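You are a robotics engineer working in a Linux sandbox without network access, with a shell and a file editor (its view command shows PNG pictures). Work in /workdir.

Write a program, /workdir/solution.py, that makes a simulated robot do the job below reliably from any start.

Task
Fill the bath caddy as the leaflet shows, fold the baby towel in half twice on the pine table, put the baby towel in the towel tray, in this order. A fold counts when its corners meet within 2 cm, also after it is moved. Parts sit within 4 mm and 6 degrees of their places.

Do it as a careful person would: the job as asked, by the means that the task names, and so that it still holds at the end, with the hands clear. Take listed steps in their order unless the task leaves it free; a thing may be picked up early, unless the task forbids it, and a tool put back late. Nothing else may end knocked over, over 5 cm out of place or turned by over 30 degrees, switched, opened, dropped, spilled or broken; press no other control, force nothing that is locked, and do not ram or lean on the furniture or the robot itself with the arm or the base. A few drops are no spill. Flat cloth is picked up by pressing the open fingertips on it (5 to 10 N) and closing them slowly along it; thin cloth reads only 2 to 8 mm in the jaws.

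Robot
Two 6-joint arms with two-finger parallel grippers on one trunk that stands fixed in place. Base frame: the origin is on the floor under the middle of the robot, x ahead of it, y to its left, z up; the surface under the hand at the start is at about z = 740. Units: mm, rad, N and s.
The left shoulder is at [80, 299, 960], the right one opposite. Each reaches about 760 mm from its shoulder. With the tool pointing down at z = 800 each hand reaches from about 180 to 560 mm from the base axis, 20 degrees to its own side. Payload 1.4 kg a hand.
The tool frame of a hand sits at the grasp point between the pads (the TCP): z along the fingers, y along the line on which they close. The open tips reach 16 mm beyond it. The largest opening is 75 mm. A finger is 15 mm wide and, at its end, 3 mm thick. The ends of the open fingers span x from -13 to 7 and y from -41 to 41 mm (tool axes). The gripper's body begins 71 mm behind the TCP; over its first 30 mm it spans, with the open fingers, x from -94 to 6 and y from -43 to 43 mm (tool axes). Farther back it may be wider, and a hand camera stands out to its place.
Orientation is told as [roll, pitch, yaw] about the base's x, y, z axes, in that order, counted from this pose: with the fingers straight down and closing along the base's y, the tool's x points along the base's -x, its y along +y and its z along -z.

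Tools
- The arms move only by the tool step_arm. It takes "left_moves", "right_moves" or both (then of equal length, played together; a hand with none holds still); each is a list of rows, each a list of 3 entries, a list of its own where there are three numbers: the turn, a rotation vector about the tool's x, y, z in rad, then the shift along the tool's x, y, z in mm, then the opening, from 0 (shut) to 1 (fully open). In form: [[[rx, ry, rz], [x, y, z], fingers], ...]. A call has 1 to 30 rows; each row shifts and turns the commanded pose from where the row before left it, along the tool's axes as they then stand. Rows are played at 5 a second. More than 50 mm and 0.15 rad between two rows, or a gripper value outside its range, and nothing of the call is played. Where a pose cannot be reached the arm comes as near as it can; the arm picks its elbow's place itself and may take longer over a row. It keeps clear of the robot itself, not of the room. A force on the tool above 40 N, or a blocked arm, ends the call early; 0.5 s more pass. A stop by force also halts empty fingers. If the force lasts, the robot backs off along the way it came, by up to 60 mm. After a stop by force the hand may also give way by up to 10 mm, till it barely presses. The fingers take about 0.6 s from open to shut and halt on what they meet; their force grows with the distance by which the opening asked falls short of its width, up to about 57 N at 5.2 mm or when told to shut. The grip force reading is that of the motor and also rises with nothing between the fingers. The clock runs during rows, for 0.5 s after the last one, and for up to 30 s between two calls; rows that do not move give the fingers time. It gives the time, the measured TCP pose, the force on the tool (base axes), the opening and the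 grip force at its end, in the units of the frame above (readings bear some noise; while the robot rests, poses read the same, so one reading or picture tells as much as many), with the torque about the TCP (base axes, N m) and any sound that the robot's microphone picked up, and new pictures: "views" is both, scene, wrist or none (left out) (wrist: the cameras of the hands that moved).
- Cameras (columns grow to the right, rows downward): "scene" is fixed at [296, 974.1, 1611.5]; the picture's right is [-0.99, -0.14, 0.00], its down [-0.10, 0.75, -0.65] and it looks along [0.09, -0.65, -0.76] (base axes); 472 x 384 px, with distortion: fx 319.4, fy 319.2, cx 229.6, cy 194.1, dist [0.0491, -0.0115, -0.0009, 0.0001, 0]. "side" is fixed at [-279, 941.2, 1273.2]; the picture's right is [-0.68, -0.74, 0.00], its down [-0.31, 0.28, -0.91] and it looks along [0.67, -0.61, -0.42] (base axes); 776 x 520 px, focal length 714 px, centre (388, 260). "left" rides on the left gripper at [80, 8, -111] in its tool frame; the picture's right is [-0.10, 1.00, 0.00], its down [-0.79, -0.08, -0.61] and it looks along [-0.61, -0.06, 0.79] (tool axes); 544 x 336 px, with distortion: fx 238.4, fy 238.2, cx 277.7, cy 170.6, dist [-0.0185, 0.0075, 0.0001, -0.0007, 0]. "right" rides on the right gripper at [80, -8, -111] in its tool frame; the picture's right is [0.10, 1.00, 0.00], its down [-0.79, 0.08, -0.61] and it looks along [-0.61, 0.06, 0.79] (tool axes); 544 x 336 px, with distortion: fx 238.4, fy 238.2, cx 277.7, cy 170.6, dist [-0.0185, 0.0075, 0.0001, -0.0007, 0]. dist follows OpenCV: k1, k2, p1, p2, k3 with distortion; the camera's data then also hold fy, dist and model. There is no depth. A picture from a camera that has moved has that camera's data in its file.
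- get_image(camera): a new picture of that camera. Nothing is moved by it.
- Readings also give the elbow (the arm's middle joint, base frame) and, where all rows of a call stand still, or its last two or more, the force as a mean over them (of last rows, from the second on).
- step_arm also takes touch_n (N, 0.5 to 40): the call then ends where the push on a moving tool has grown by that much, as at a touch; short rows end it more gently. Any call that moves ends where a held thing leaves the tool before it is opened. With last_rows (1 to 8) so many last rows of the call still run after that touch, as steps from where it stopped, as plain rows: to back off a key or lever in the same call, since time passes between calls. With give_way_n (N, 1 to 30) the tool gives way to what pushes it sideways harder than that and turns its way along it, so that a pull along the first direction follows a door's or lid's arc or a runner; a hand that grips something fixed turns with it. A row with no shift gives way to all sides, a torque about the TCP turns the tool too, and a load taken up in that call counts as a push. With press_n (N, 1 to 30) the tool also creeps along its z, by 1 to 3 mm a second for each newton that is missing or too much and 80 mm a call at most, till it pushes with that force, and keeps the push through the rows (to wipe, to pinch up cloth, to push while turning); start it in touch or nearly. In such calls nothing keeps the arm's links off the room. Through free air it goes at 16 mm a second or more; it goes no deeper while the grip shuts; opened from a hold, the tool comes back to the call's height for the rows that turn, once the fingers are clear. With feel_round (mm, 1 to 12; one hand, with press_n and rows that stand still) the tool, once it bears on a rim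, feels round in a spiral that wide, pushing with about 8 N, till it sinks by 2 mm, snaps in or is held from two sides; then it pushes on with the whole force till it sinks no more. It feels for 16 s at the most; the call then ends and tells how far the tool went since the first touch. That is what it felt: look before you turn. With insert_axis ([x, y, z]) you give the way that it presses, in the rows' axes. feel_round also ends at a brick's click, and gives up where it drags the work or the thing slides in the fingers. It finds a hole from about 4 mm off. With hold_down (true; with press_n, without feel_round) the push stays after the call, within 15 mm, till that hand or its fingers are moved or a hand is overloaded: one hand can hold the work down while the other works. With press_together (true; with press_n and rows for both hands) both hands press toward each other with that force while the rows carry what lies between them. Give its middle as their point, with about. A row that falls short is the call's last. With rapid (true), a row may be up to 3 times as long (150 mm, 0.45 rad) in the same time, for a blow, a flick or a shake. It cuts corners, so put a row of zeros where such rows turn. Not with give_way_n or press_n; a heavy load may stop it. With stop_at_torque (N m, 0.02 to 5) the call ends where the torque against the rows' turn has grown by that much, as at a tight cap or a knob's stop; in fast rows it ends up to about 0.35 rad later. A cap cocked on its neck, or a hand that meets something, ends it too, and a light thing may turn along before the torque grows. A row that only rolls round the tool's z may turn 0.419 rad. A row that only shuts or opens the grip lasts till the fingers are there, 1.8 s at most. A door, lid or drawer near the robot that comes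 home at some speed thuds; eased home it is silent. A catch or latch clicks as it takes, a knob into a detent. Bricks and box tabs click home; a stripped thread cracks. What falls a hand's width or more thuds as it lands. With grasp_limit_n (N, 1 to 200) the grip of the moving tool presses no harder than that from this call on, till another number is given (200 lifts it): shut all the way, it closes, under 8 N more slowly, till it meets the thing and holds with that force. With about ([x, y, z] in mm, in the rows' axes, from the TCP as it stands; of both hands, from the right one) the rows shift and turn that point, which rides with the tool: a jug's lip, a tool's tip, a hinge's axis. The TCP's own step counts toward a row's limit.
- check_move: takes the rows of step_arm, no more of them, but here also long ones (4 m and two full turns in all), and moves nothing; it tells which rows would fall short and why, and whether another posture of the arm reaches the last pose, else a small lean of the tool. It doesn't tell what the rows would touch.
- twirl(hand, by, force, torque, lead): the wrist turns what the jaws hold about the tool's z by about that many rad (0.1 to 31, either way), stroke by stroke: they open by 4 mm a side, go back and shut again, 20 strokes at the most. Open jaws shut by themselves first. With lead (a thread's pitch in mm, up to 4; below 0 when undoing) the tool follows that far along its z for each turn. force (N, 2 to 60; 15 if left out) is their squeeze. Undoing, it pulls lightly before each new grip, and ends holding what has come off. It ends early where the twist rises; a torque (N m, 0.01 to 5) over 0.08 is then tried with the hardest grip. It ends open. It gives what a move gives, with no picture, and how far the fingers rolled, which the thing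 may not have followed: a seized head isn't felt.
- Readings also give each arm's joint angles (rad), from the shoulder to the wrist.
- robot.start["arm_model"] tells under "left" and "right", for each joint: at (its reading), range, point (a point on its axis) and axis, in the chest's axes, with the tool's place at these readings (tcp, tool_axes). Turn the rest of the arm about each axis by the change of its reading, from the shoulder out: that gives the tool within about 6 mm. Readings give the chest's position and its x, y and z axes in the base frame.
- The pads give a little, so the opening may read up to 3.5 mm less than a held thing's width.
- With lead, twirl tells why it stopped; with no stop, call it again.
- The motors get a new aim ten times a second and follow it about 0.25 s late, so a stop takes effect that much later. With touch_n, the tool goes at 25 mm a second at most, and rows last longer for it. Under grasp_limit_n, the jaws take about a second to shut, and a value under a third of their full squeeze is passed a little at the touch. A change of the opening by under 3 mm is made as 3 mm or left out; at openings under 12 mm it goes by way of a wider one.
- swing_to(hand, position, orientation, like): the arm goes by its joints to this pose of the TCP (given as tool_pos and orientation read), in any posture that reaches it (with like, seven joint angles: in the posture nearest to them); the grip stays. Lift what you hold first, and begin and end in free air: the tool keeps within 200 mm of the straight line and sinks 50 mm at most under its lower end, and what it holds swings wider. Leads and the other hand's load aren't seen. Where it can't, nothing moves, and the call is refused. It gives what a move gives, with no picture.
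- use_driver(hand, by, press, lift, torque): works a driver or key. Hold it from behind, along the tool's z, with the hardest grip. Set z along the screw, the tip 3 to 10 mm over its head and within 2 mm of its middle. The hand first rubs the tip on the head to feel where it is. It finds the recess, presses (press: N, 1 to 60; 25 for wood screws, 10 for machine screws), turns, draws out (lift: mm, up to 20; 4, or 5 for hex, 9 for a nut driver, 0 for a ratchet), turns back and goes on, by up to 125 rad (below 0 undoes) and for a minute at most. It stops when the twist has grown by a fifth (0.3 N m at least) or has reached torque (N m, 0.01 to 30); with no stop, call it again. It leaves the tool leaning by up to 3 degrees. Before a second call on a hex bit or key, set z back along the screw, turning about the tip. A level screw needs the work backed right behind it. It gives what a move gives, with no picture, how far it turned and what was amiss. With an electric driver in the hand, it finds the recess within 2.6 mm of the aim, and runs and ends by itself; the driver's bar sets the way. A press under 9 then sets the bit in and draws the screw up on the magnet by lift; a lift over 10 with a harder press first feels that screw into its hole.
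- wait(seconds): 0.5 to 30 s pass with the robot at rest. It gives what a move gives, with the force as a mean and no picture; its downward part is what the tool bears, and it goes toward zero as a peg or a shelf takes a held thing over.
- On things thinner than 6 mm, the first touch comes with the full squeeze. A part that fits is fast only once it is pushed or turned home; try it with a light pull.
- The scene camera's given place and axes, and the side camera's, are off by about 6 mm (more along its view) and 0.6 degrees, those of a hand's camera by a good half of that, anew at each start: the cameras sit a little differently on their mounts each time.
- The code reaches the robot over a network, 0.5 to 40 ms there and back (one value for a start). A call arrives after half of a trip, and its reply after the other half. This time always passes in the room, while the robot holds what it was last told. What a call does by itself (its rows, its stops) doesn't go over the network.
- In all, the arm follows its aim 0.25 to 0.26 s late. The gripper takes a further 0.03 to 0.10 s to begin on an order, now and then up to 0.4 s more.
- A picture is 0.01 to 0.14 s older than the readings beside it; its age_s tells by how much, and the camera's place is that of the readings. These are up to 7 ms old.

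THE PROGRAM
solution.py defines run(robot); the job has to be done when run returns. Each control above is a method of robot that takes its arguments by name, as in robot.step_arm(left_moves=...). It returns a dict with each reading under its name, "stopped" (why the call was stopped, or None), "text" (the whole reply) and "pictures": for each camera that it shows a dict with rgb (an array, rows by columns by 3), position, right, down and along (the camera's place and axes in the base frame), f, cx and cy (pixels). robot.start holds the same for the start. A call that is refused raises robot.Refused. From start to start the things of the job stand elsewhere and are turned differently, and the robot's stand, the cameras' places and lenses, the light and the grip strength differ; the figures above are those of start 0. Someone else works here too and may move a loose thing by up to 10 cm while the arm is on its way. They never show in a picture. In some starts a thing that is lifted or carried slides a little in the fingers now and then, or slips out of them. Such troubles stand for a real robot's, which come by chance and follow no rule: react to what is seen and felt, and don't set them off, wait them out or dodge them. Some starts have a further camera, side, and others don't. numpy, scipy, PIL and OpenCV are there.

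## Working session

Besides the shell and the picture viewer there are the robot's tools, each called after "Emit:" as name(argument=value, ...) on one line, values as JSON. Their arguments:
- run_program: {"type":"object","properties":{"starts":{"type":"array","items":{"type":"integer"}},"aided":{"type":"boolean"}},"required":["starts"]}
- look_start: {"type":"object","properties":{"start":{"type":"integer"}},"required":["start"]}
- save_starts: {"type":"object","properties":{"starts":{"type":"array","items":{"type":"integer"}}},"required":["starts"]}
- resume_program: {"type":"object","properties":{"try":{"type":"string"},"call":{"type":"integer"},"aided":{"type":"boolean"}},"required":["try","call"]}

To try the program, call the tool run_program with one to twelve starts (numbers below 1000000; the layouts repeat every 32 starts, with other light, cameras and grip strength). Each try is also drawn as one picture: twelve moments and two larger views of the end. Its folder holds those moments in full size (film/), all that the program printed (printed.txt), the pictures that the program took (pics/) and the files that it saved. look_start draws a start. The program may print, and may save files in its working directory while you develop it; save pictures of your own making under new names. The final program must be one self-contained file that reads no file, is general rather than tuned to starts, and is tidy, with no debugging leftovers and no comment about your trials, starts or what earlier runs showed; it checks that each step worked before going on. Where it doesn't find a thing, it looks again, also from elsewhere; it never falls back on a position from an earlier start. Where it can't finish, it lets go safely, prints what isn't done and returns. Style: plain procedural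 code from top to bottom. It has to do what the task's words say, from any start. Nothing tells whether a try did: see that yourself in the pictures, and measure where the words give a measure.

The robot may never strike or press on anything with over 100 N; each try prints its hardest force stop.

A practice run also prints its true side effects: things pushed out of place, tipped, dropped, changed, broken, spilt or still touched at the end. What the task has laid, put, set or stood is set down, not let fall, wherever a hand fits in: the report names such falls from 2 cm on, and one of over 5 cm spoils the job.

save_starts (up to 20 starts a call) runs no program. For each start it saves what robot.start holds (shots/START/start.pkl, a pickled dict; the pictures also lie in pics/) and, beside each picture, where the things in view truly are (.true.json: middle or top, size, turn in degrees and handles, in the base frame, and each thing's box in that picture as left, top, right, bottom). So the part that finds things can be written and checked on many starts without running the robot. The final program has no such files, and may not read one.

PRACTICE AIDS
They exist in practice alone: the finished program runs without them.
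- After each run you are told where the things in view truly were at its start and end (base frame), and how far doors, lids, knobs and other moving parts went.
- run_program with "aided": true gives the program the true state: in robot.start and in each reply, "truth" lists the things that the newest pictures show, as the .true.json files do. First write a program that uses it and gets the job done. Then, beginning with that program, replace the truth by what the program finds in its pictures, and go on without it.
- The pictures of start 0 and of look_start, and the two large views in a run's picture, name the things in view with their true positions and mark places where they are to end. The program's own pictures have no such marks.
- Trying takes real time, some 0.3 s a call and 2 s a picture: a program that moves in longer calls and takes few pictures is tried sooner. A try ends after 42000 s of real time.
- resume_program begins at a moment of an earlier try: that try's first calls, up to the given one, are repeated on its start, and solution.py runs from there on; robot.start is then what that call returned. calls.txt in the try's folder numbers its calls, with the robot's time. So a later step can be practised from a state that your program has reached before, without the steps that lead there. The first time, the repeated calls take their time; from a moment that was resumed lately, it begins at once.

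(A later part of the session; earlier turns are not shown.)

```bash
cd /workdir && cat dev/tail_t.py dev/spyt.py dev/watch.py dev/tail_f.py dev/common.py dev/build.sh; cat tmp/ts.py
```

```text
def towel_stage(world):
    for k in range(5):
        towel=see_towel(world)
        if towel.folds is None: P('MESS');break
        P('STAGE',towel.folds,mark(G.robot))
        try:
            [fold_away,fold_aside,put_in_tray][towel.folds](world,towel)
            rel(['fold1','fold2','tray'][towel.folds])
            if towel.folds==2: in_tray('end');see_towel(world);see_tray(world.arms[1],world);break
        except Trouble as e:
            P('TROUBLE',G.robot.n,e);snap('trouble');release([a for a in world.arms if a.grip==0] or world.arms,40);snap('after')
def run(robot):
    robot=Counted(robot);G.robot=robot;L,Rt,cad=setup(robot);robot.arms=[L,Rt];robot.cap=400
    world=robot.extra=true_world(robot,cad);world.arms=[L,Rt];G.keep=True
    try:
        snap('flat');see_tray(Rt,world);towel_stage(world)
    except Exception: P(traceback.format_exc()[-400:])
    except Cap: P('Error: CAP')

# ---- dev logging for the towel
import functools,traceback
G=Record(robot=None,truth=[],last=None)
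def spy(name,after=None,before=None):
    f=globals()[name]
    @functools.wraps(f)
    def g(*a,**k):
        if before: before(*a,**k)
        r=f(*a,**k)
        if after: after(r,*a,**k)
        return r
    globals()[name]=g
def pack(v):
    d={k:x for k,x in vars(v).items() if k in('rgb','hidden','p','R','focal','centre','dist','tool','angles')};d['rgb']=cv2.imencode('.png',v.rgb)[1];d['hidden']=cv2.imencode('.png',v.hidden.astype(np.uint8))[1];return d
def _look(r,arm):
    G.truth=G.robot.last.get('truth',[]);r.n=G.robot.n
    if G.keep: pickle.dump((pack(r),G.truth),open('v%d.pkl'%r.n,'wb'))
G.keep=False
spy('look',_look)
def tw(T): return next((t for t in T if t['name']=='baby towel'),None)
def snap(tag,cam=None):
    T=G.robot.get_image(camera=cam or ('side' if 'side' in G.robot.start['pictures'] or G.side else 'scene'))['truth'];t=tw(T) or tw(G.robot.get_image(camera='scene')['truth'])
    G.T={x['name']:x for x in T}
    if t is None: P('SNAP',tag,'unseen');return
    c=np.array(t['own_corners'],float);G.c=c;G.t=t
    P('SNAP',tag,mark(G.robot),c.ravel().astype(int),t['top_z'],t.get('lies_open'));return c
G.side=False
def _edge(r,views,edge,half,*a):
    t=tw(G.truth)
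    if r is None or t is None: P(' EDGE',G.robot.n,None if r is None else (r[0][0],r[1]));return
    (p,R),h=r;c=placed(np.array(t['own_corners'],float),invert((p,R)))
    P(' EDGE',G.robot.n,p[:2],'yaw %.1f half %.1f'%(np.degrees(wrap(yaw_of(R),np.pi/2)),h),'moved',placed(p,invert(edge))[:2],'true',[(k,int(round(x[0])),int(round(x[1]))) for k,x in enumerate(c) if abs(x[0])<50])
spy('see_edge',_edge)
spy('see_towel',lambda r,*a:P(' BOX',G.robot.n,r.frame[0][:2],'%.1f'%np.degrees(yaw_of(r.frame[1])),r.size,r.folds))
def _tray(r,*a):
    t=next((t for t in G.truth if t['name']=='towel tray'),None)
    if t and 'top' not in t: P(t);t['top']=t['centre']
    if t: G.tray0=np.array(t['top'],float)
    P('TRAY',G.robot.n,r[0][:2],'yaw %.1f'%np.degrees(yaw_of(r[1])),t and (r[0][:2]-t['top'][:2],round(np.degrees(wrap(yaw_of(r[1])-np.radians(t['yaw']+90),np.pi)),1)))
spy('see_tray',_tray)
def _press(r,arms,poses,d): G.press=[(a.hand[0],-miss(a,*p,PINCH),p[1][:2,2]*100) for a,p in zip(arms,poses)]
spy('press_on',_press)
def _take(r,world,hold,*a): P(' GRIP',G.robot.n,[a.width for a in hold.arms],np.round(hold.asides,2).tolist(),'c%.1f'%hold.cost,G.press);snap('grip')
spy('take_edge',_take)
spy('release',None,lambda arms,o:P(' pre',mark(G.robot)))
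def _glide(r,arms,paths,**k): G.last=[(a.hand[0],a.width,-miss(a,*path[-1],PINCH),path[-1][1][:2,2]*100) for a,path in zip(arms,paths)]
spy('glide',_glide)
def _carry(r,*a,**k): P(' CARRY',G.robot.n,G.last);snap('carry')
G.quiet=False
spy('carry',lambda r,*a,**k:None if G.quiet else _carry(r))
spy('free_lane',lambda r,*a:P(' lane',r))
spy('regain_command',None,lambda arm,reply:P('REGAIN',G.robot.n,arm.hand,reply['stopped'],(arm.command-arm.q)*1e3))
def rel(tag):
    c=snap(tag);e=c[0]-c[3] if tag=='flat' else None
    P('REL',tag,((c[:3]-c[3])[:,:2]).ravel().astype(int) if tag!='fold1' else np.r_[(c[0]-c[3])[:2],(c[1]-c[2])[:2]].astype(int),'z',(c[:,2]-740).astype(int),'max %.0f'%(max(np.linalg.norm((a-b)[:2]) for a in c for b in c) if tag!='fold1' else max(np.linalg.norm((c[0]-c[3])[:2]),np.linalg.norm((c[1]-c[2])[:2]))))
def true_world(robot,cad):
    T=robot.get_image(camera='scene')['truth'];things=leaflet_parts();N={'soap':'baby soap','duck':'little duck','thermometer':'bath thermometer','hairbrush':'baby hairbrush'}
    divs=[t for t in T if t['name']=='caddy divider'];D={t['name']:t for t in T}
    for th in things:
        t=(divs.pop() if divs else None) if 'divider' in th.name else D.get(N.get(th.name,th.name))
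        if t:
            R=rot_z(np.radians(t['yaw']));th.pose=(np.array([*t['centre'][:2],t['foot_top_z'][0]],float)-(R[:,0]*3 if 'brush' in th.name else 0),R)
    return Record(caddy=cad,things=things,leaflet=None,stands={t.name:(t.pose,[t.stand]) for t in things if t.stand and t.pose},doubted=False)
def auto(robot,table):
    p=np.r_[robot.start['left_tool_pos'],robot.start['right_tool_pos']];best=None
    for run,n in table:
        r,L,Rt=resume(robot,run,n);d=np.linalg.norm(np.r_[forward(as_drawn(L),L.q)[0],forward(as_drawn(Rt),Rt.q)[0]]-p)
        if best is None or d<best[0]: best=(d,r,L,Rt,run,n)
    P('resumed',round(best[0],1),best[4:]);G.robot=best[1];G.side=True
    try: G.robot.get_image(camera='side')
    except Exception: G.side=False
    G.robot.extra.arms=list(best[2:4]);G.keep=True
    return best[1:4]
def in_tray(tag):
    T=G.robot.get_image(camera='scene')['truth'];trs=[x for x in T if x['name']=='towel tray'] or [G.T.get('towel tray')];tr=trs[0];t=G.t
    if tr is None: return P('notray')
    at=np.array(tr.get('top') or tr['centre'],float);yaw=tr['yaw']+90
    F=(at,rot_z(wrap(np.radians(yaw),np.pi)));b=placed(np.array(t['corners'],float),invert(F));c=placed(G.c,invert(F))
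    P('TRAYFIT',tag,'box',b[:,:2].min(0).astype(int),b[:,:2].max(0).astype(int),'centre',placed(np.array(t['centre']),invert(F)).astype(int),'rel',(c[:3]-c[3])[:,:2].astype(int).ravel(),'tray moved',(at-G.tray0)[:2],'' if 'top' in tr else trs)

# ---- dev: the free hand watches
def watch(arm,world,target,yaw,lean=0.55,dist=330):
    for l in np.arange(lean,1.2,.05):
        R=tool_axes(yaw,l);ray=R@unit(np.array([-.32,0,.95]));p=target-dist*ray-R@arm.mount[0]
        if reaches(arm,p,R,.05): break
    arm.grip=1.0;follow((arm,travel(arm,world,(p,R))),rest=2);G.w=arm;G.target=target;G.ims=[]
def shot(tag):
    v=look(G.w);t=tw(G.truth);c=np.array(t['own_corners'],float);G.c=c;G.t=t
    m=project(v,G.target)[0].clip([130,85],[414,251]);im=v.rgb[...,::-1].copy()
    im=cv2.resize(cv2.getRectSubPix(im,(260,170),(float(m[0]),float(m[1]))),(520,340),interpolation=cv2.INTER_CUBIC)
    for k,px in enumerate(project(v,c)):
        x,y=((px-m)*2+[260,170]).astype(int);cv2.circle(im,(int(x),int(y)),2,[(0,255,0),(0,255,255),(0,0,255),(255,255,255)][k],-1)
    im=im[::-1,::-1].copy();cv2.putText(im,tag,(5,15),0,.5,(0,0,255));G.ims.append(im);from mont import mont;cv2.imwrite('watch.png',mont(G.ims,3 if len(G.ims)<10 else 4,520 if len(G.ims)<10 else 400))
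    P('SHOT',tag,G.robot.n,c[3,:2].astype(int),'c0',(c[0]-c[3])[:2].astype(int),'c2',(c[2]-c[3])[:2].astype(int),'c1-c2',(c[1]-c[2]).astype(int),'z2',c[2,2]-740,t['top_z']-740,'max %.0f'%max(np.linalg.norm((a-b)[:2]) for a in c for b in c))
def shut_moving(arm,pose,inward,travel,opening,depth,rows=4,rise=0):
    p,R=pose;p=p-depth*(UP+0.3*rot_z(heading(arm,p))[:,0])
    cm,_=with_leads(arm,line(arm,(p,R),(p+travel*inward+rise*UP,R),1,count=rows))
    grips=[w/75 if w>12 else 0 for w in np.linspace(opening,0,rows+1)[1:]]
    try: play([(arm,cm+cm[-1:],grips+[0])],grasp_limit_n=200)
    except Trouble as e: P('stop',e);set_jaws([arm],0)
def true_right_edge(c,h=7):
    ey=unit((c[3]-c[2])*[1,1,0]);ex=np.cross(ey,UP);p=c[2]-85*ex;p[2]=740+h
    return p,rot_z(np.arctan2(ey[1],ey[0]))
def full(arm,tag):
    v=look(arm);t=tw(G.truth);im=cv2.resize(v.rgb[...,::-1],None,fx=1.45,fy=1.45,interpolation=cv2.INTER_CUBIC)
    if t:
        for k,px in enumerate(project(v,np.array(t['own_corners'],float))): cv2.circle(im,tuple(int(x) for x in (px*1.45).clip(-99,999)),3,[(0,255,0),(0,255,255),(0,0,255),(255,255,255)][k],-1)
    im=im[::-1,::-1].copy();cv2.putText(im,tag,(5,15),0,.5,(0,0,255));G.ims.append(im);from mont import mont;cv2.imwrite('watch.png',mont(G.ims,2,788))
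def variant(table):
    import os
    f='/workdir/tmp/variant.txt';k=int(open(f).read());open(f,'w').write(str(k+1));P('VARIANT',k,table[k%len(table)]);return table[k%len(table)]
def layers(tag,yaw):
    if getattr(G,'w',None) is not None and G.pics:
        _P=globals()['P'];globals()['P']=lambda *a:None;shot(tag);globals()['P']=_P
    else:
        t=tw(G.robot.get_image(camera='scene')['truth']) or tw(G.robot.get_image(camera='right')['truth']);G.c=np.array(t['own_corners'],float);G.t=t
    c=G.c;r=(c-c[3])@rot_z(yaw);f=lambda v:'(%3d %3d)'%tuple(np.round(v[:2]))
    P('%-7s L2%s L3%s L4%s S %2.0f max %2.0f z'%(tag,f(r[0]),f(r[1]),f(r[2]),r[0,1]+r[1,1]-r[2,1],max(np.linalg.norm((a-b)[:2]) for a in c for b in c)),(c[:,2]-740).astype(int),'top',G.t['top_z']-740,'w',[a.width for a in G.robot.arms],c[3,:2])
G.pics=False
def shut(arm,pose,way,opening,depth,rows=4):
    p,R=pose;p=p-depth*(UP+0.3*rot_z(heading(arm,p))[:,0])
    if not np.any(way): return set_jaws([arm],0)
    cm,_=with_leads(arm,line(arm,(p,R),(p+way,R),1,count=rows))
    grips=[w/75 if w>12 else 0 for w in np.linspace(opening,0,rows+1)[1:]]
    try: play([(arm,cm+cm[-1:],grips+[0])],grasp_limit_n=200)
    except Trouble as e: P('stop',str(e)[:60]);set_jaws([arm],0)
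def scoop_shut(arm,world,frame,steps,aside,depth,rows=2):
    """steps: (opening, scoop, bite)"""
    S=obstacles(world);poses=[]
    for w,s,b in steps:
        p,R=cloth_pose(arm,S,placed(np.array([b,0,0.]),frame),frame[1][:,0],s,aside,w).pose
        poses.append((p,R))
    press_on([arm],poses[:1],depth)
    poses=[(p-depth*(UP+0.3*rot_z(heading(arm,p))[:,0]),R) for p,R in poses]
    qs=[q for a,b in zip(poses,poses[1:]) for q in line(arm,a,b,1,PINCH,rows)]
    ws=np.interp(np.arange(1,len(qs)+1)/rows,range(len(steps)),[s[0] for s in steps])
    cm=with_leads(arm,qs)[0] if qs else []
    try: play([(arm,cm+(cm[-1:] or [arm.command])*3,list(ws/75)+[steps[-1][0]/75,0,0])],grasp_limit_n=200)
    except Trouble as e: P('stop',str(e)[:70]);set_jaws([arm],0)
def run(robot):
    robot,L,Rt=auto(robot,[('059_start23',177),('059_start18',208),('059_start9',178),('059_start15',205),('059_start20',186),('059_start19',190)]);world=robot.extra;G.keep=False;G.quiet=True;G.pics=False
    h,x,opening=variant([(24,50,0),(20,50,0),(26,45,0)])
    try:
        arm=Rt;T=TR(robot);tr=T['towel tray'];at=np.array(tr.get('top') or tr['centre'],float);ty=wrap(np.radians(tr['yaw']+90),np.pi);G.tray0=at;G.T=T
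        F=(np.r_[at[:2],740],rot_z(ty));S=obstacles(world)
        def lay(tag): layers(tag,ty);P('          L1 in tray',placed(G.c[3],invert(F))[:2])
        path=[(x,y,h) for y in (-72,-45,-20,5,25,45)]
        def pose(k,aside): return cloth_pose(arm,S,placed(np.array(k,float),F),F[1][:,1],0,aside)
        aside=min(TILTS,key=lambda a:9*a*a+sum(pose(k,a).cost for k in path))
        ps=[lifted(pose(k,aside).pose,4) for k in path];lay('start')
        arm.grip=0;glide([arm],[[lifted(ps[0],40)]],learn=.3);glide([arm],[[lifted(ps[0],16)]],step=8,learn=.6);glide([arm],[[ps[0]]],step=4,learn=0)
        for k,p in zip(path[1:],ps[1:]):
            glide([arm],[[p]],step=5,learn=0);lay('y%d %.0f'%(k[1],-miss(arm,*p,PINCH)[2]))
        glide([arm],[[lifted(ps[-1],40)]],learn=0);lay('after');G.ims=[]
        hover_at(arm,world,F[0]+[-90,0,0]);full(arm,'end');lay('end')
    except Exception: P(traceback.format_exc()[-600:])

import pickle,time,sys,json
sys.path.insert(0,'/workdir/tmp')
np.set_printoptions(precision=1,suppress=True,linewidth=220)
_f=open('log.txt','w')
def P(*a): print(*a,file=_f,flush=True)
def TR(robot,cam='scene'):
    r=robot.get_image(camera=cam);return {t['name']:t for t in r['truth']}
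def save_state(robot,L,Rt,extra=None):
    pickle.dump(([{k:v for k,v in vars(a).items() if k!='robot'} for a in(L,Rt)],extra),open('state.pkl','wb'))
def load_state(robot,path):
    d,extra=pickle.load(open(path,'rb'));[x.setdefault('tilt',np.eye(3)) for x in d];return Record(robot=robot,**d[0]),Record(robot=robot,**d[1]),extra
def setup(robot):
    L,Rt=new_arm(robot,'left'),new_arm(robot,'right')
    swing(Rt,motors_for(Rt,[300,-330,1000],tool_axes(0,.1)))
    cad=find_caddy(L);cad=calibrate(L,cad,[100,100,300],8)
    swing(L,motors_for(L,[200,600,1000],tool_axes(1.1,0)))
    c2=calibrate(Rt,cad,[.5,.5,2],7)
    swing(Rt,motors_for(Rt,[300,-330,1000],tool_axes(0,.1)))
    return L,Rt,cad
def corners(robot,cam='side'):
    t=TR(robot,cam)['baby towel'];return np.array(t['own_corners'],float)
def jac(arm):
    p,R,points,axes=chain(arm,arm.q);return np.vstack([np.cross(axes,p-points).T,axes.T])
class Cap(BaseException): pass
class Counted:
    cap=1e9
    def __init__(s,r,n=0): s.r=r;s.n=n;s.start=r.start;s.Refused=r.Refused;s.arms=None;s.extra=None
    def __getattr__(s,k):
        f=getattr(s.r,k)
        def g(**kw):
            if s.n>s.cap: raise Cap()
            s.n+=1;s.last=f(**kw);return s.last
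        return g
def mark(robot):
    pickle.dump(([{k:v for k,v in vars(a).items() if k!='robot'} for a in robot.arms],Record(**{k:v for k,v in vars(robot.extra).items() if k!='arms'})),open('state%d.pkl'%robot.n,'wb'));return robot.n
def resume(robot,run,n):
    import os
    robot=Counted(robot,n);f='/workdir/runs/%s/state%d.pkl'%(run,n)
    L,Rt,robot.extra=load_state(robot,f if os.path.exists(f) else '/workdir/runs/%s/state.pkl'%run);robot.arms=[L,Rt];return robot,L,Rt
#!/bin/bash
# build.sh [tail files...] : concatenates src parts and dev tails into solution.py
cd /workdir; cat src/p*.py "$@" > solution.py; python3 -c "import ast;ast.parse(open('/workdir/solution.py').read())"; cat src/p*.py > dev/lib.py
# ts.py RUN: per start, corners in the towel's own frame at each stage
import sys,re,glob,numpy as np
np.set_printoptions(precision=0,suppress=True,linewidth=200)
def f(v): return '(%3d %3d)'%tuple(np.round(v[:2]))
for run in sys.argv[1].split(','):
  for d in sorted(glob.glob('/workdir/runs/%s*'%run),key=lambda d:int(d.split('start')[-1])):
    out=[];stage=None;yaw=0;grip='';rows=[]
    L=open(d+'/log.txt').read().split('\n')
    for i,l in enumerate(L):
        if l.startswith('STAGE'): stage=int(l.split()[1]);n=l.split()[2]
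        if l.startswith(' GRIP'): grip=re.sub(r"\[\('.*",'',l[5:]).strip()
        if l.startswith(('TROUBLE','REGAIN','MESS','Error','Trace')): rows.append('    '+l[:110])
        if l.startswith('SNAP') and '[' in l and l.split()[1] in('grip','fold1','fold2','tray'):
            tag=l.split()[1];c=np.array(l[l.index('[')+1:l.index(']')].split(),float).reshape(4,3)
            if tag=='fold1' or (tag=='grip' and stage==0):
                e=c[3]-c[2];yaw=np.arctan2(e[1],e[0])-np.pi/2
            a=yaw
            if tag=='tray':
                m=next((x for x in L[:i][::-1] if x.startswith('TRAY ')),'');t=re.search(r'yaw (\S+)',m);a=np.radians(float(t.group(1))) if t else yaw
            R=np.array([[np.cos(a),-np.sin(a),0],[np.sin(a),np.cos(a),0],[0,0,1]]);r=(c-c[3])@R
            if stage==0:
                if tag=='fold1' and abs(r[0,0])<100: rows.append('  F1 @%s %s L%s R%s z%s'%(n,grip,f(r[0]),f(r[1]-r[2]),c[:2,2]-740))
            elif tag=='grip' and stage==1: g1='g L%s R%s'%(f(r[0]),f(r[1]-r[2]))
            else:
                mx=max(np.linalg.norm((p-q)[:2]) for p in c for q in c)
                rows.append('  %-5s @%s L2%s L3%s L4%s z%s max %2.0f %s'%(tag,n,f(r[0]),f(r[1]),f(r[2]),c[:3,2]-740,mx,(grip+' '+g1) if tag=='fold2' else grip if tag=='grip' else ''))
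        if l.startswith('TRAYFIT'): rows.append('    '+re.sub(r'\s+',' ',re.sub(r'rel \[.*?\]','',l[12:]))[:100])
    print(d.split('/')[-1]);print('\n'.join(rows))
```

```bash
cd /workdir && cat src/p1b_solids.py; sed -n 1,110p src/p6_caddy.py
```

```text
# -------------------------------------------------------------------- solids
# A solid is a rounded box: the x and y of its middle, its half length and width,
# its corner radius, its foot and its top.

def gather(bodies):
    """The solids of (pose, solids) pairs as arrays."""
    rows = [(p + R @ [x, y, (foot + top) / 2], R, (length, width, (top - foot) / 2), radius)
            for (p, R), solids in bodies for x, y, length, width, radius, foot, top in solids]
    return Record(**dict(zip(("middles", "axes", "halves", "radii"), map(np.array, zip(*rows)))))


def clearance(spheres, solids):
    """The least gap between any sphere and any solid."""
    over = np.abs((spheres[None, :, :3] - solids.middles[:, None]) @ solids.axes) - solids.halves[:, None]
    x, y, z = over[..., 0] + solids.radii[:, None], over[..., 1] + solids.radii[:, None], over[..., 2]
    side = np.hypot(x.clip(0), y.clip(0)) + np.minimum(np.maximum(x, y), 0) - solids.radii[:, None]
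    return (np.hypot(side.clip(0), z.clip(0)) + np.minimum(np.maximum(side, z), 0) - spheres[:, 3]).min()


def screened(eye, points, solids):
    """Which points a solid hides from an eye."""
    if solids is None:
        return np.zeros(len(points), bool)
    start, way = (eye - solids.middles)[:, None] @ solids.axes, (points - eye) @ solids.axes + 1e-9
    a, b = (-solids.halves[:, None] - start) / way, (solids.halves[:, None] - start) / way
    enter, leave = np.minimum(a, b).max(2), np.maximum(a, b).min(2)
    return ((enter < leave) & (enter < 1) & (enter > 0)).any(0)


# --------------------------------------------------------- filling the caddy

OVER_ALL = TABLE + 145
SURVEY = [((260, 330, 990), 0, -0.1), ((270, 620, 990), 0.5, 0.1), ((430, 600, 1000), 0.4, 0.4), ((430, 330, 1000), 0, 0.15)]
FURTHER = [((400, 120, 990), -0.2, 0.2), ((230, 170, 1000), -0.3, -0.05), ((330, 480, 990), 1.3, 0.1), ((370, 740, 990), 0.9, 0.65),
           ((540, 450, 990), 0.2, 0.45), ((450, 380, 960), -1.0, 0.1)]


def carried_spheres(arm, thing=None, held=None):
    spheres = hand_spheres(max(arm.grip * 75, arm.width))
    if thing:
        points = placed(thing.points[::len(thing.points) // 70 + 1], held)
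        spheres = np.vstack([spheres, np.c_[points, np.ones(len(points))]])
    return spheres


def travel(arm, world, pose, thing=None, held=None):
    """Go over to above a tool pose. Gives the postures that lead down to it."""
    goal = motors_for(arm, *pose)
    if slack(goal) < 0:
        raise Trouble("a pose is out of reach")
    up, over, down = route(arm, obstacles(world, [thing]), carried_spheres(arm, thing, held), goal, TABLE + 60 if thing else OVER_ALL)
    follow((arm, up + over), rest=2, learn=0.15)
    return down


def levelled(pose):
    return pose[0], rot_z(yaw_of(pose[1]))


def note_pose(world, thing, pose):
    thing.pose = pose
    if thing.stand and is_upright(pose) and not in_caddy(world, pose[0]):
        world.stands[thing.name] = (levelled(pose), [thing.stand])


def refit(views, world, thing):
    """Fit a resting thing anew, from where it was and from where its colours are. Gives the share of its
    outline that the pictures bear out; inf if too little of it is in sight."""
    p, R = thing.pose
    if is_upright(thing.pose):
        p, R = levelled((np.r_[p[:2], TABLE + (FLOOR if in_caddy(world, p) else thing.foot)], R))
    screens = obstacles(world, [thing])
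    fit = fit_resting(views, thing, (p, R), 10, screens, 2)
    spots = np.r_[fit.pose[0][:2], p[2]] + grid(np.zeros(3), 27, 27, 3) @ rot_z(yaw_of(fit.pose[1])).T
    scores = probe_scores(views, colour_probes(thing), spots, fit.pose[1])
    if scores.max() > scores[len(scores) // 2] + 0.04:
        other = fit_resting(views, thing, (spots[scores.argmax()], R), 10, screens, 2)
        fit = other if other.share > fit.share + 0.05 and other.support > fit.support + 3 else fit
    if fit.count >= 25 and fit.share > 0.45 and np.linalg.norm(fit.pose[0] - p) < 42:
        note_pose(world, thing, fit.pose)
    return fit.share if fit.count >= 45 or fit.share > 0.45 else np.inf


def see_caddy(view, world, caddy, spread, screens):
    """The caddy's pose as this picture shows it, from a guess; the world's caddy follows it."""
    for doubt in (spread, 8):
        fit, share, count, _ = fit_caddy(view, caddy, [doubt, doubt, doubt / 2 + 1, 8, 8, 4 * doubt], (2 * doubt + 3, 6, 4, 2, 2), screens)
        if share > 0.55 and count > 30:
            move_caddy(world, fit)
            return fit
    if share < 0.35 and in_sight(view, project(view, placed(CADDY_EDGES[0], caddy))).sum() > 170:
        raise Trouble("the caddy is not where it was")
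    return caddy


def move_caddy(world, pose):
    level = np.r_[pose[0][:2], TABLE], rot_z(yaw_of(pose[1]))
    for thing in world.things:
        if thing.placed:
            thing.pose = compose(level, compose(invert(world.caddy), thing.pose))
    world.caddy = level


def contents(world, held=(), moved=(np.zeros(3), np.eye(3))):
    """The solids of the things, with those in the caddy moved by a pose."""
    found = [*held] + [(compose(moved, thing.pose) if thing.placed else thing.pose, thing.solids) for thing in world.things if thing.pose is not None]
    return gather(found) if found else None


def locate_caddy(views, world):
    """Find the caddy anew if it has been moved."""
    def best_fit(poses):
        screens = [contents(world, [], compose(pose, invert(world.caddy))) for pose in poses]
        return max((fit_caddy(view, pose, [8, 8, 4, 8, 8, 50], (16, 10, 6, 4, 2, 2), screen) for view in views for pose, screen in zip(poses, screens)),
                   key=lambda fit: fit[1] * fit[2])

    fit = best_fit([world.caddy])
    if fit[1] < 0.55 or fit[2] < 70:
        top = [[x, y, 40] for x in range(-128, 129, 16) for y in (13, 67)] + [[x, y, 40] for x in (103, 129) for y in range(-66, 10, 12)]
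        wood = [[x, y, 0] for x in range(-128, 129, 16) for y in (-85, 85)] + [[x, y, 0] for x in (-147, 147) for y in range(-64, 65, 16)]
        probes, spots = [(np.array(top, float), "white"), (np.array(wood, float), "pine")], grid(world.caddy[0], 132, 132, 6)
        scores = [(probe_scores(views, probes, spots, turn), turn) for turn in (world.caddy[1] @ rot_z(yaw) for yaw in np.radians(np.arange(-45, 46, 3)))]
        fit = best_fit([(spots[score.argmax()], turn) for score, turn in sorted(scores, key=lambda item: -item[0].max())[:5]])
    if fit[1] > 0.55 and fit[2] > 70:
        move_caddy(world, fit[0])


def locate(views, world, tipped):
    """Find in the pictures whichever things are not where they were known to be."""
    locate_caddy(views, world)
    for thing in world.things:
        if thing.pose is not None and not thing.placed and refit(views, world, thing) < 0.3:
            thing.pose = None
    for thing in sorted((thing for thing in world.things if thing.pose is None), key=lambda thing: (thing.foot, -thing.solids[0][6])):
        beside = [p + 55 * rot_z(turn)[:, 0] for (p, _), _ in world.stands.values() for turn in np.arange(8) * np.pi / 4]
        fits = [search_thing(views, thing, np.eye(3), bodies(world), beside if thing.stand else [])]
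        fits += [search_thing(views, thing, tip, bodies(world), []) for tip in thing.fallen if tipped]
```

```bash
cd /workdir && python3 tmp/ts.py 059; cat tmp/z7.py tmp/w1.py | head -60; grep -n "^def \|^[A-Z_]* *=" src/p2_cam.py src/p3_see.py src/p5_plan.py | cut -c1-170
```

```text
059_start9
  F1 @74 86 [3.2, 2.9] [0.2, 0.65] c2.3 L( -2   4) R( 12  14) z[ 9. 21.]
  fold2 @118 L2( -3   4) L3( -7   8) L4(-22  -7) z[ 8. 12. 25.] max 23 127 [3.4] [-0.3] c2.1 g L( -3   4) R( 21  16)
  grip  @154 L2( -3   4) L3( -7   8) L4(-22 -11) z[ 8. 12. 24.] max 24 167 [7.4] [-0.1] c0.1
  tray  @154 L2( -3   1) L3( -7   5) L4( -4 -19) z[12. 16. 28.] max 24 
    box [-80 -76] [86 62] centre [ 5 -6 12] tray moved [0. 0.] 
    REGAIN 184 right None [59.  -3.8 28.2  5.8 57.4 50.3]
059_start12
  F1 @103 115 [2.7, 2.9] [-0.05, 0.25] c0.1 L( -8  12) R( 16  21) z[11. 20.]
  fold2 @146 L2( -8  11) L3(-18  14) L4(-33   3) z[ 8. 12. 23.] max 34 155 [3.8] [-0.25] c0.8 g L( -8  11) R( 24  18)
  grip  @182 L2( -8  11) L3(-17  16) L4(-33   3) z[ 8. 12. 23.] max 34 195 [8.3] [0.0] c0.0
  tray  @182 L2( -5   8) L3(-10  18) L4(-23   3) z[13. 15. 26.] max 24 
    box [-83 -75] [76 60] centre [ -1 -11 12] tray moved [0. 0.] 
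059_start15
  F1 @101 113 [2.4, 3.2] [-0.05, 0.3] c0.9 L( -6   8) R( 17  18) z[11. 18.]
    REGAIN 147 left None [ -0.1  -5.   36.5 -27.2 -23.3 -14.6]
  fold2 @144 L2( -4   7) L3(-11  10) L4(-29  -1) z[ 8. 13. 22.] max 29 154 [4.0] [-0.45] c141.0 g L( -6   8) R( 25  16)
  grip  @181 L2( -6   8) L3(-11  11) L4(-32  -6) z[ 8. 13. 25.] max 32 194 [8.4] [0.0] c0.0
  tray  @181 L2( -4   3) L3(-11   9) L4(-19 -13) z[13. 13. 27.] max 24 
    box [-73 -79] [101 63] centre [11 -7 12] tray moved [0. 0.] 
059_start18
    REGAIN 113 left stopped in row 1 (left hand): the force on the tool passed its limit at 45 N (the readings are
    REGAIN 114 right stopped in row 1 (left hand): the force on the tool passed its limit at 45 N (the readings ar
  F1 @100 116 [2.6, 2.6] [-0.2, 0.25] c0.1 L( -4  12) R( 18  23) z[10. 17.]
  fold2 @148 L2( -6  11) L3(-10  13) L4(-36   5) z[ 8. 13. 22.] max 36 157 [3.6] [-0.7] c22.7 g L( -5  11) R( 25  17)
  grip  @184 L2( -5  11) L3(-10  13) L4(-39   1) z[ 9. 14. 24.] max 39 197 [8.2] [-0.15] c0.3
  tray  @184 L2( -7   7) L3(-12  11) L4(-29  -8) z[13. 16. 27.] max 30 
    box [-87 -77] [73 58] centre [ -3 -11 13] tray moved [0. 0.] 
059_start19
    REGAIN 29 left None [  6.4  22.3 -26.8  22.8 -14.2  21.4]
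  F1 @83 95 [2.3, 2.3] [-0.15, 0.15] c0.0 L( -7  11) R(  5  17) z[11.  9.]
  fold2 @126 L2( -8   1) L3(-22  12) L4(-31  -4) z[10. 16. 21.] max 31 135 [3.4] [-0.55] c3.2 g L( -9   1) R(  9   8)
  grip  @162 L2( -8   1) L3(-23  11) L4(-32  -6) z[10. 16. 24.] max 32 179 [7.5] [-0.25] c0.7
  tray  @162 L2( -6   4) L3(-21  18) L4(-23  -6) z[14. 20. 28.] max 28 
    box [-91 -84] [82 51] centre [ -4 -15 12] tray moved [0. 0.] 
059_start20
  F1 @77 90 [2.4, 2.9] [-0.15, 0.15] c0.0 L( -4   5) R(  4  14) z[10. 16.]
  fold2 @122 L2( -4   5) L3( -5   8) L4( -9  -6) z[ 8. 13. 22.] max 15 131 [3.8] [-0.15] c0.5 g L( -4   5) R(  8  13)
  grip  @158 L2( -4   5) L3( -5   8) L4( -9  -6) z[ 8. 13. 23.] max 15 175 [8.2] [-0.35] c1.9
  tray  @158 L2( -3   2) L3( -4   6) L4( 12 -13) z[12. 17. 24.] max 25 
    box [-82 -75] [85 63] centre [ 3 -3 12] tray moved [0. 0.] 
059_start23
  F1 @73 85 [2.4, 2.4] [0.2, 0.65] c2.4 L( -6  10) R( 10  22) z[10. 11.]
  fold2 @117 L2( -6   9) L3( -6   3) L4(-14  -8) z[ 9. 15. 21.] max 20 126 [5.7] [0.15] c16.4 g L( -6   9) R( 12  16)
  grip  @153 L2( -7   9) L3( -6   3) L4(-15 -11) z[ 9. 15. 21.] max 22 166 [8.1] [0.0] c0.0
  tray  @153 L2( -3   6) L3( -5   6) L4(-11 -21) z[13. 19. 25.] max 28 
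    box [-84 -78] [79 58] centre [ 0 -7 12] tray moved [0. 0.] 
059_start26
  F1 @74 86 [2.4, 2.7] [-0.1, 0.2] c0.0 L( -7  11) R( 19  25) z[11. 17.]
  fold2 @117 L2(-10  11) L3(-16  14) L4(-42   6) z[ 8. 12. 24.] max 42 126 [3.7] [-0.4] c1.9 g L(-10  10) R( 29  14)
  grip  @153 L2(-10  11) L3(-15  15) L4(-40   3) z[ 8. 12. 23.] max 40 166 [8.5] [-0.05] c0.1
  tray  @153 L2( -1  12) L3( -2  19) L4(-20   4) z[13. 15. 28.] max 23 
    box [-83 -76] [76 62] centre [ 0 -8 12] tray moved [0. 0.] 
from data import *
import time
KEYS=['divider0','divider1','soap','jar','duck','yellow','blue','pink','green','brush','thermometer']
def mkworld(s):
    P=poses(s);th=leaflet_parts()
    for t,k in zip(th,KEYS): t.pose=P[k] if t.alike<3 else (P[k][0],np.eye(3))
    st=start(s);V=[balance(view_of(st['pictures']['scene']))];lf=find_leaflet(V)[0]
    return Record(caddy=P['caddy'],things=th,leaflet=lf,stands={t.name:(t.pose,[t.stand]) for t in th if t.stand}),P
arm=Record(side=1,hand='left',shift=np.zeros(3),tilt=np.eye(3),offsets=np.zeros(6))
if __name__=='__main__':
  for s in map(int,sys.argv[1:]):
    w,P=mkworld(s);o=[];t0=time.time()
    for t in w.things:
        for n in range(5):
            try: m,pl=next_move(arm,w,t)
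            except Trouble: o.append(t.name[:5]+' NONE');break
            g=pl.grasp
            if not pl.final or pl.cost>8 or g.key[0] and 'duck' not in t.name: o.append('%s%s %.0f g%d l%.1f%s'%(m.name[:5],'' if pl.final else '>%d,%d'%tuple(pl.goal[0][:2]),pl.cost,g.key[0],LEANS[g.key[2]],' +%.0f'%(pl.goal[0][2]-744) if pl.final and pl.goal[0][2]>745 else ''))
            m.pose=pl.goal
            if pl.final:break
        t.pose=place_of(w.caddy,t);t.placed=True
    if o: print(s,'%.0fs'%(time.time()-t0),'|'.join(o),flush=True)
from z7 import *
import time
R_=Record(side=-1,hand='right',shift=np.zeros(3),tilt=np.eye(3),offsets=np.zeros(6))
T2=lambda pose:(pose[1][:2,2]*100).astype(int)
for s in range(32):
    w,P=mkworld(s);T=truth(s)
    for t in w.things: t.pose=place_of(w.caddy,t)
    tr=T['towel tray'];w.stands['tray']=((np.array([*tr['top'][:2],740.]),rot_z(np.radians(tr['yaw']+90))),[TRAY_SOLID])
    c=np.array(T['baby towel']['own_corners']);d=c[0]-c[1];R=rot_z(np.arctan2(-d[0],d[1]));p=(c[0]+c[1])/2;t0=time.time();o=[];prev=None
    for a in(arm,R_):
        ps=edge_poses(a,beside(w,arm,prev),p+a.side*111*R[:,1],R[:,0],SINGLE);prev=ps[-1];o.append('push %.0f %s %s'%(np.linalg.norm((ps[-1][0]+ps[-1][1]@PINCH-ps[0][0]-ps[0][1]@PINCH)[:2]),T2(ps[0]),T2(ps[-1])))
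    fold=np.clip(p[0],297,320)+111*abs(R[1,0])-p[0];F=(np.r_[(p+fold*R[:,0])[:2],740],R);lane=free_lane(w,F)
    for x,h in((-65,166),(0,158),(157,24)):
      prev=None
      for a in(arm,R_):
        r=cloth_pose(a,beside(w,arm,prev),placed(np.array([x,lane+11+a.side*111,h]),F),R[:,0],0,.15);prev=r.pose;o.append(str(T2(prev))+(' c%.0f'%r.cost if r.cost>4 else ''))
    print(s,'%.0fs'%(time.time()-t0),'lane',lane,' | '.join(o),flush=True)
src/p2_cam.py:4:def view_of(picture):
src/p2_cam.py:13:def project(view, points, pose=None):
src/p2_cam.py:27:def on_level(view, pixels, z):
src/p2_cam.py:35:def sample(image, pixels):
src/p2_cam.py:42:def in_sight(view, pixels, border=3):
src/p2_cam.py:49:def from_above(view, image, centre, size, z, scale):
src/p2_cam.py:56:def gripper_mask(rgb):
src/p2_cam.py:67:def look(arm):
src/p2_cam.py:77:def shifted(pose, change):
src/p2_cam.py:82:def robust_step(J, residuals, scale, prior, prior_offset, worth=1.0):
src/p2_cam.py:92:def strongest(profiles, offsets):
src/p2_cam.py:104:CADDY_HOLES = [(-101, 40, 21), (-45, 40, 19.5), (11, 40, 18), (67, 40, 16), (116, 37, 7.25), (116, -35, 8.25)]
src/p2_cam.py:107:def caddy_edges():
src/p2_cam.py:126:CADDY_EDGES = caddy_edges()
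src/p2_cam.py:129:def fit_caddy(view, pose, spread, searches, screens=None):
src/p2_cam.py:163:def caddy_candidates(view, centre, size, yaws):
src/p2_cam.py:185:def search_caddy(view, centre, size, yaws, spread):
src/p2_cam.py:194:def solve_calibration(arm, shots, caddy, caddy_spread):
src/p2_cam.py:219:def calibration_postures(arm, caddy, count):
src/p2_cam.py:242:def calibrate(arm, caddy, caddy_spread, count):
src/p2_cam.py:262:def find_caddy(arm):
src/p3_see.py:5:WOOD = np.float32([0.8, 0.675, 0.49])
src/p3_see.py:6:HUES = {"yellow": (49, 9, 0.62), "orange": (21, 9, 0.66), "red": (0, 9, 0.52), "pink": (341, 11, 0.34),
src/p3_see.py:11:def ramp(values, middle, width):
src/p3_see.py:15:def balance(view):
src/p3_see.py:28:def colour_map(view, colours, roughly=False):
src/p3_see.py:44:def turned(*rings, sides=28):
src/p3_see.py:50:def oval(centre, radii):
src/p3_see.py:55:def block(length, width, *rings):
src/p3_see.py:63:def plate(length, width, height):
src/p3_see.py:67:def facing(view, parts, pose):
src/p3_see.py:77:def hulls(view, parts, pose):
src/p3_see.py:87:def silhouette(view, parts, pose, grow=0):
src/p3_see.py:94:def outline(view, parts, pose, screens):
src/p3_see.py:117:def find_edges(view, colours, pixels, outward, search):
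src/p3_see.py:135:def freedom(pose, shifts, turns, frame=None):
src/p3_see.py:142:def fit_outline(views, parts, pose, ways, screens, searches=(8, 5, 3, 2, 2), sheen=0.1):
src/p5_plan.py:5:LEANS = np.arange(-1.3, 1.31, 0.1)
src/p5_plan.py:6:APPROACH = 70.0
src/p5_plan.py:8:PALM = np.array([[x, y, -70, 17] for x in (-79, -56, -32, -9) for y in (-28, 0, 28)] + [[-44, 0, z, 33] for z in (-100, -130, -166)]
src/p5_plan.py:12:def finger_spheres(opening):
src/p5_plan.py:23:def hand_spheres(opening):
src/p5_plan.py:27:def arm_spheres(arm, q, spheres):
src/p5_plan.py:34:def bodies(world, but=()):
src/p5_plan.py:43:def obstacles(world, but=()):
src/p5_plan.py:47:def in_caddy(world, point):
src/p5_plan.py:51:def grip_gap(world, thing):
src/p5_plan.py:56:def lowest(spheres):
src/p5_plan.py:60:def grasps_of(thing):
src/p5_plan.py:79:def grasp_cost(arm, solids, pose, grasp, spheres, lift):
src/p5_plan.py:97:def grasp_costs(arm, solids, pose, grasps, gap, lift):
src/p5_plan.py:102:def ways_to_put(arm, solids, thing, grasps, pose, lift):
src/p5_plan.py:110:def place_of(caddy, thing):
src/p5_plan.py:114:def cheapest(picks, puts, grasps, final):
src/p5_plan.py:120:def free_spot(solids, avoid=()):
src/p5_plan.py:128:def halts(world, thing, solids):
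src/p5_plan.py:139:def plan_transfer(arm, world, thing, gone=()):
src/p5_plan.py:162:def plan_aside(arm, world, thing, avoid):
src/p5_plan.py:170:def next_move(arm, world, thing):
src/p5_plan.py:187:def raised(arm, q, spheres, height):
src/p5_plan.py:200:def route(arm, solids, spheres, goal, least):
```

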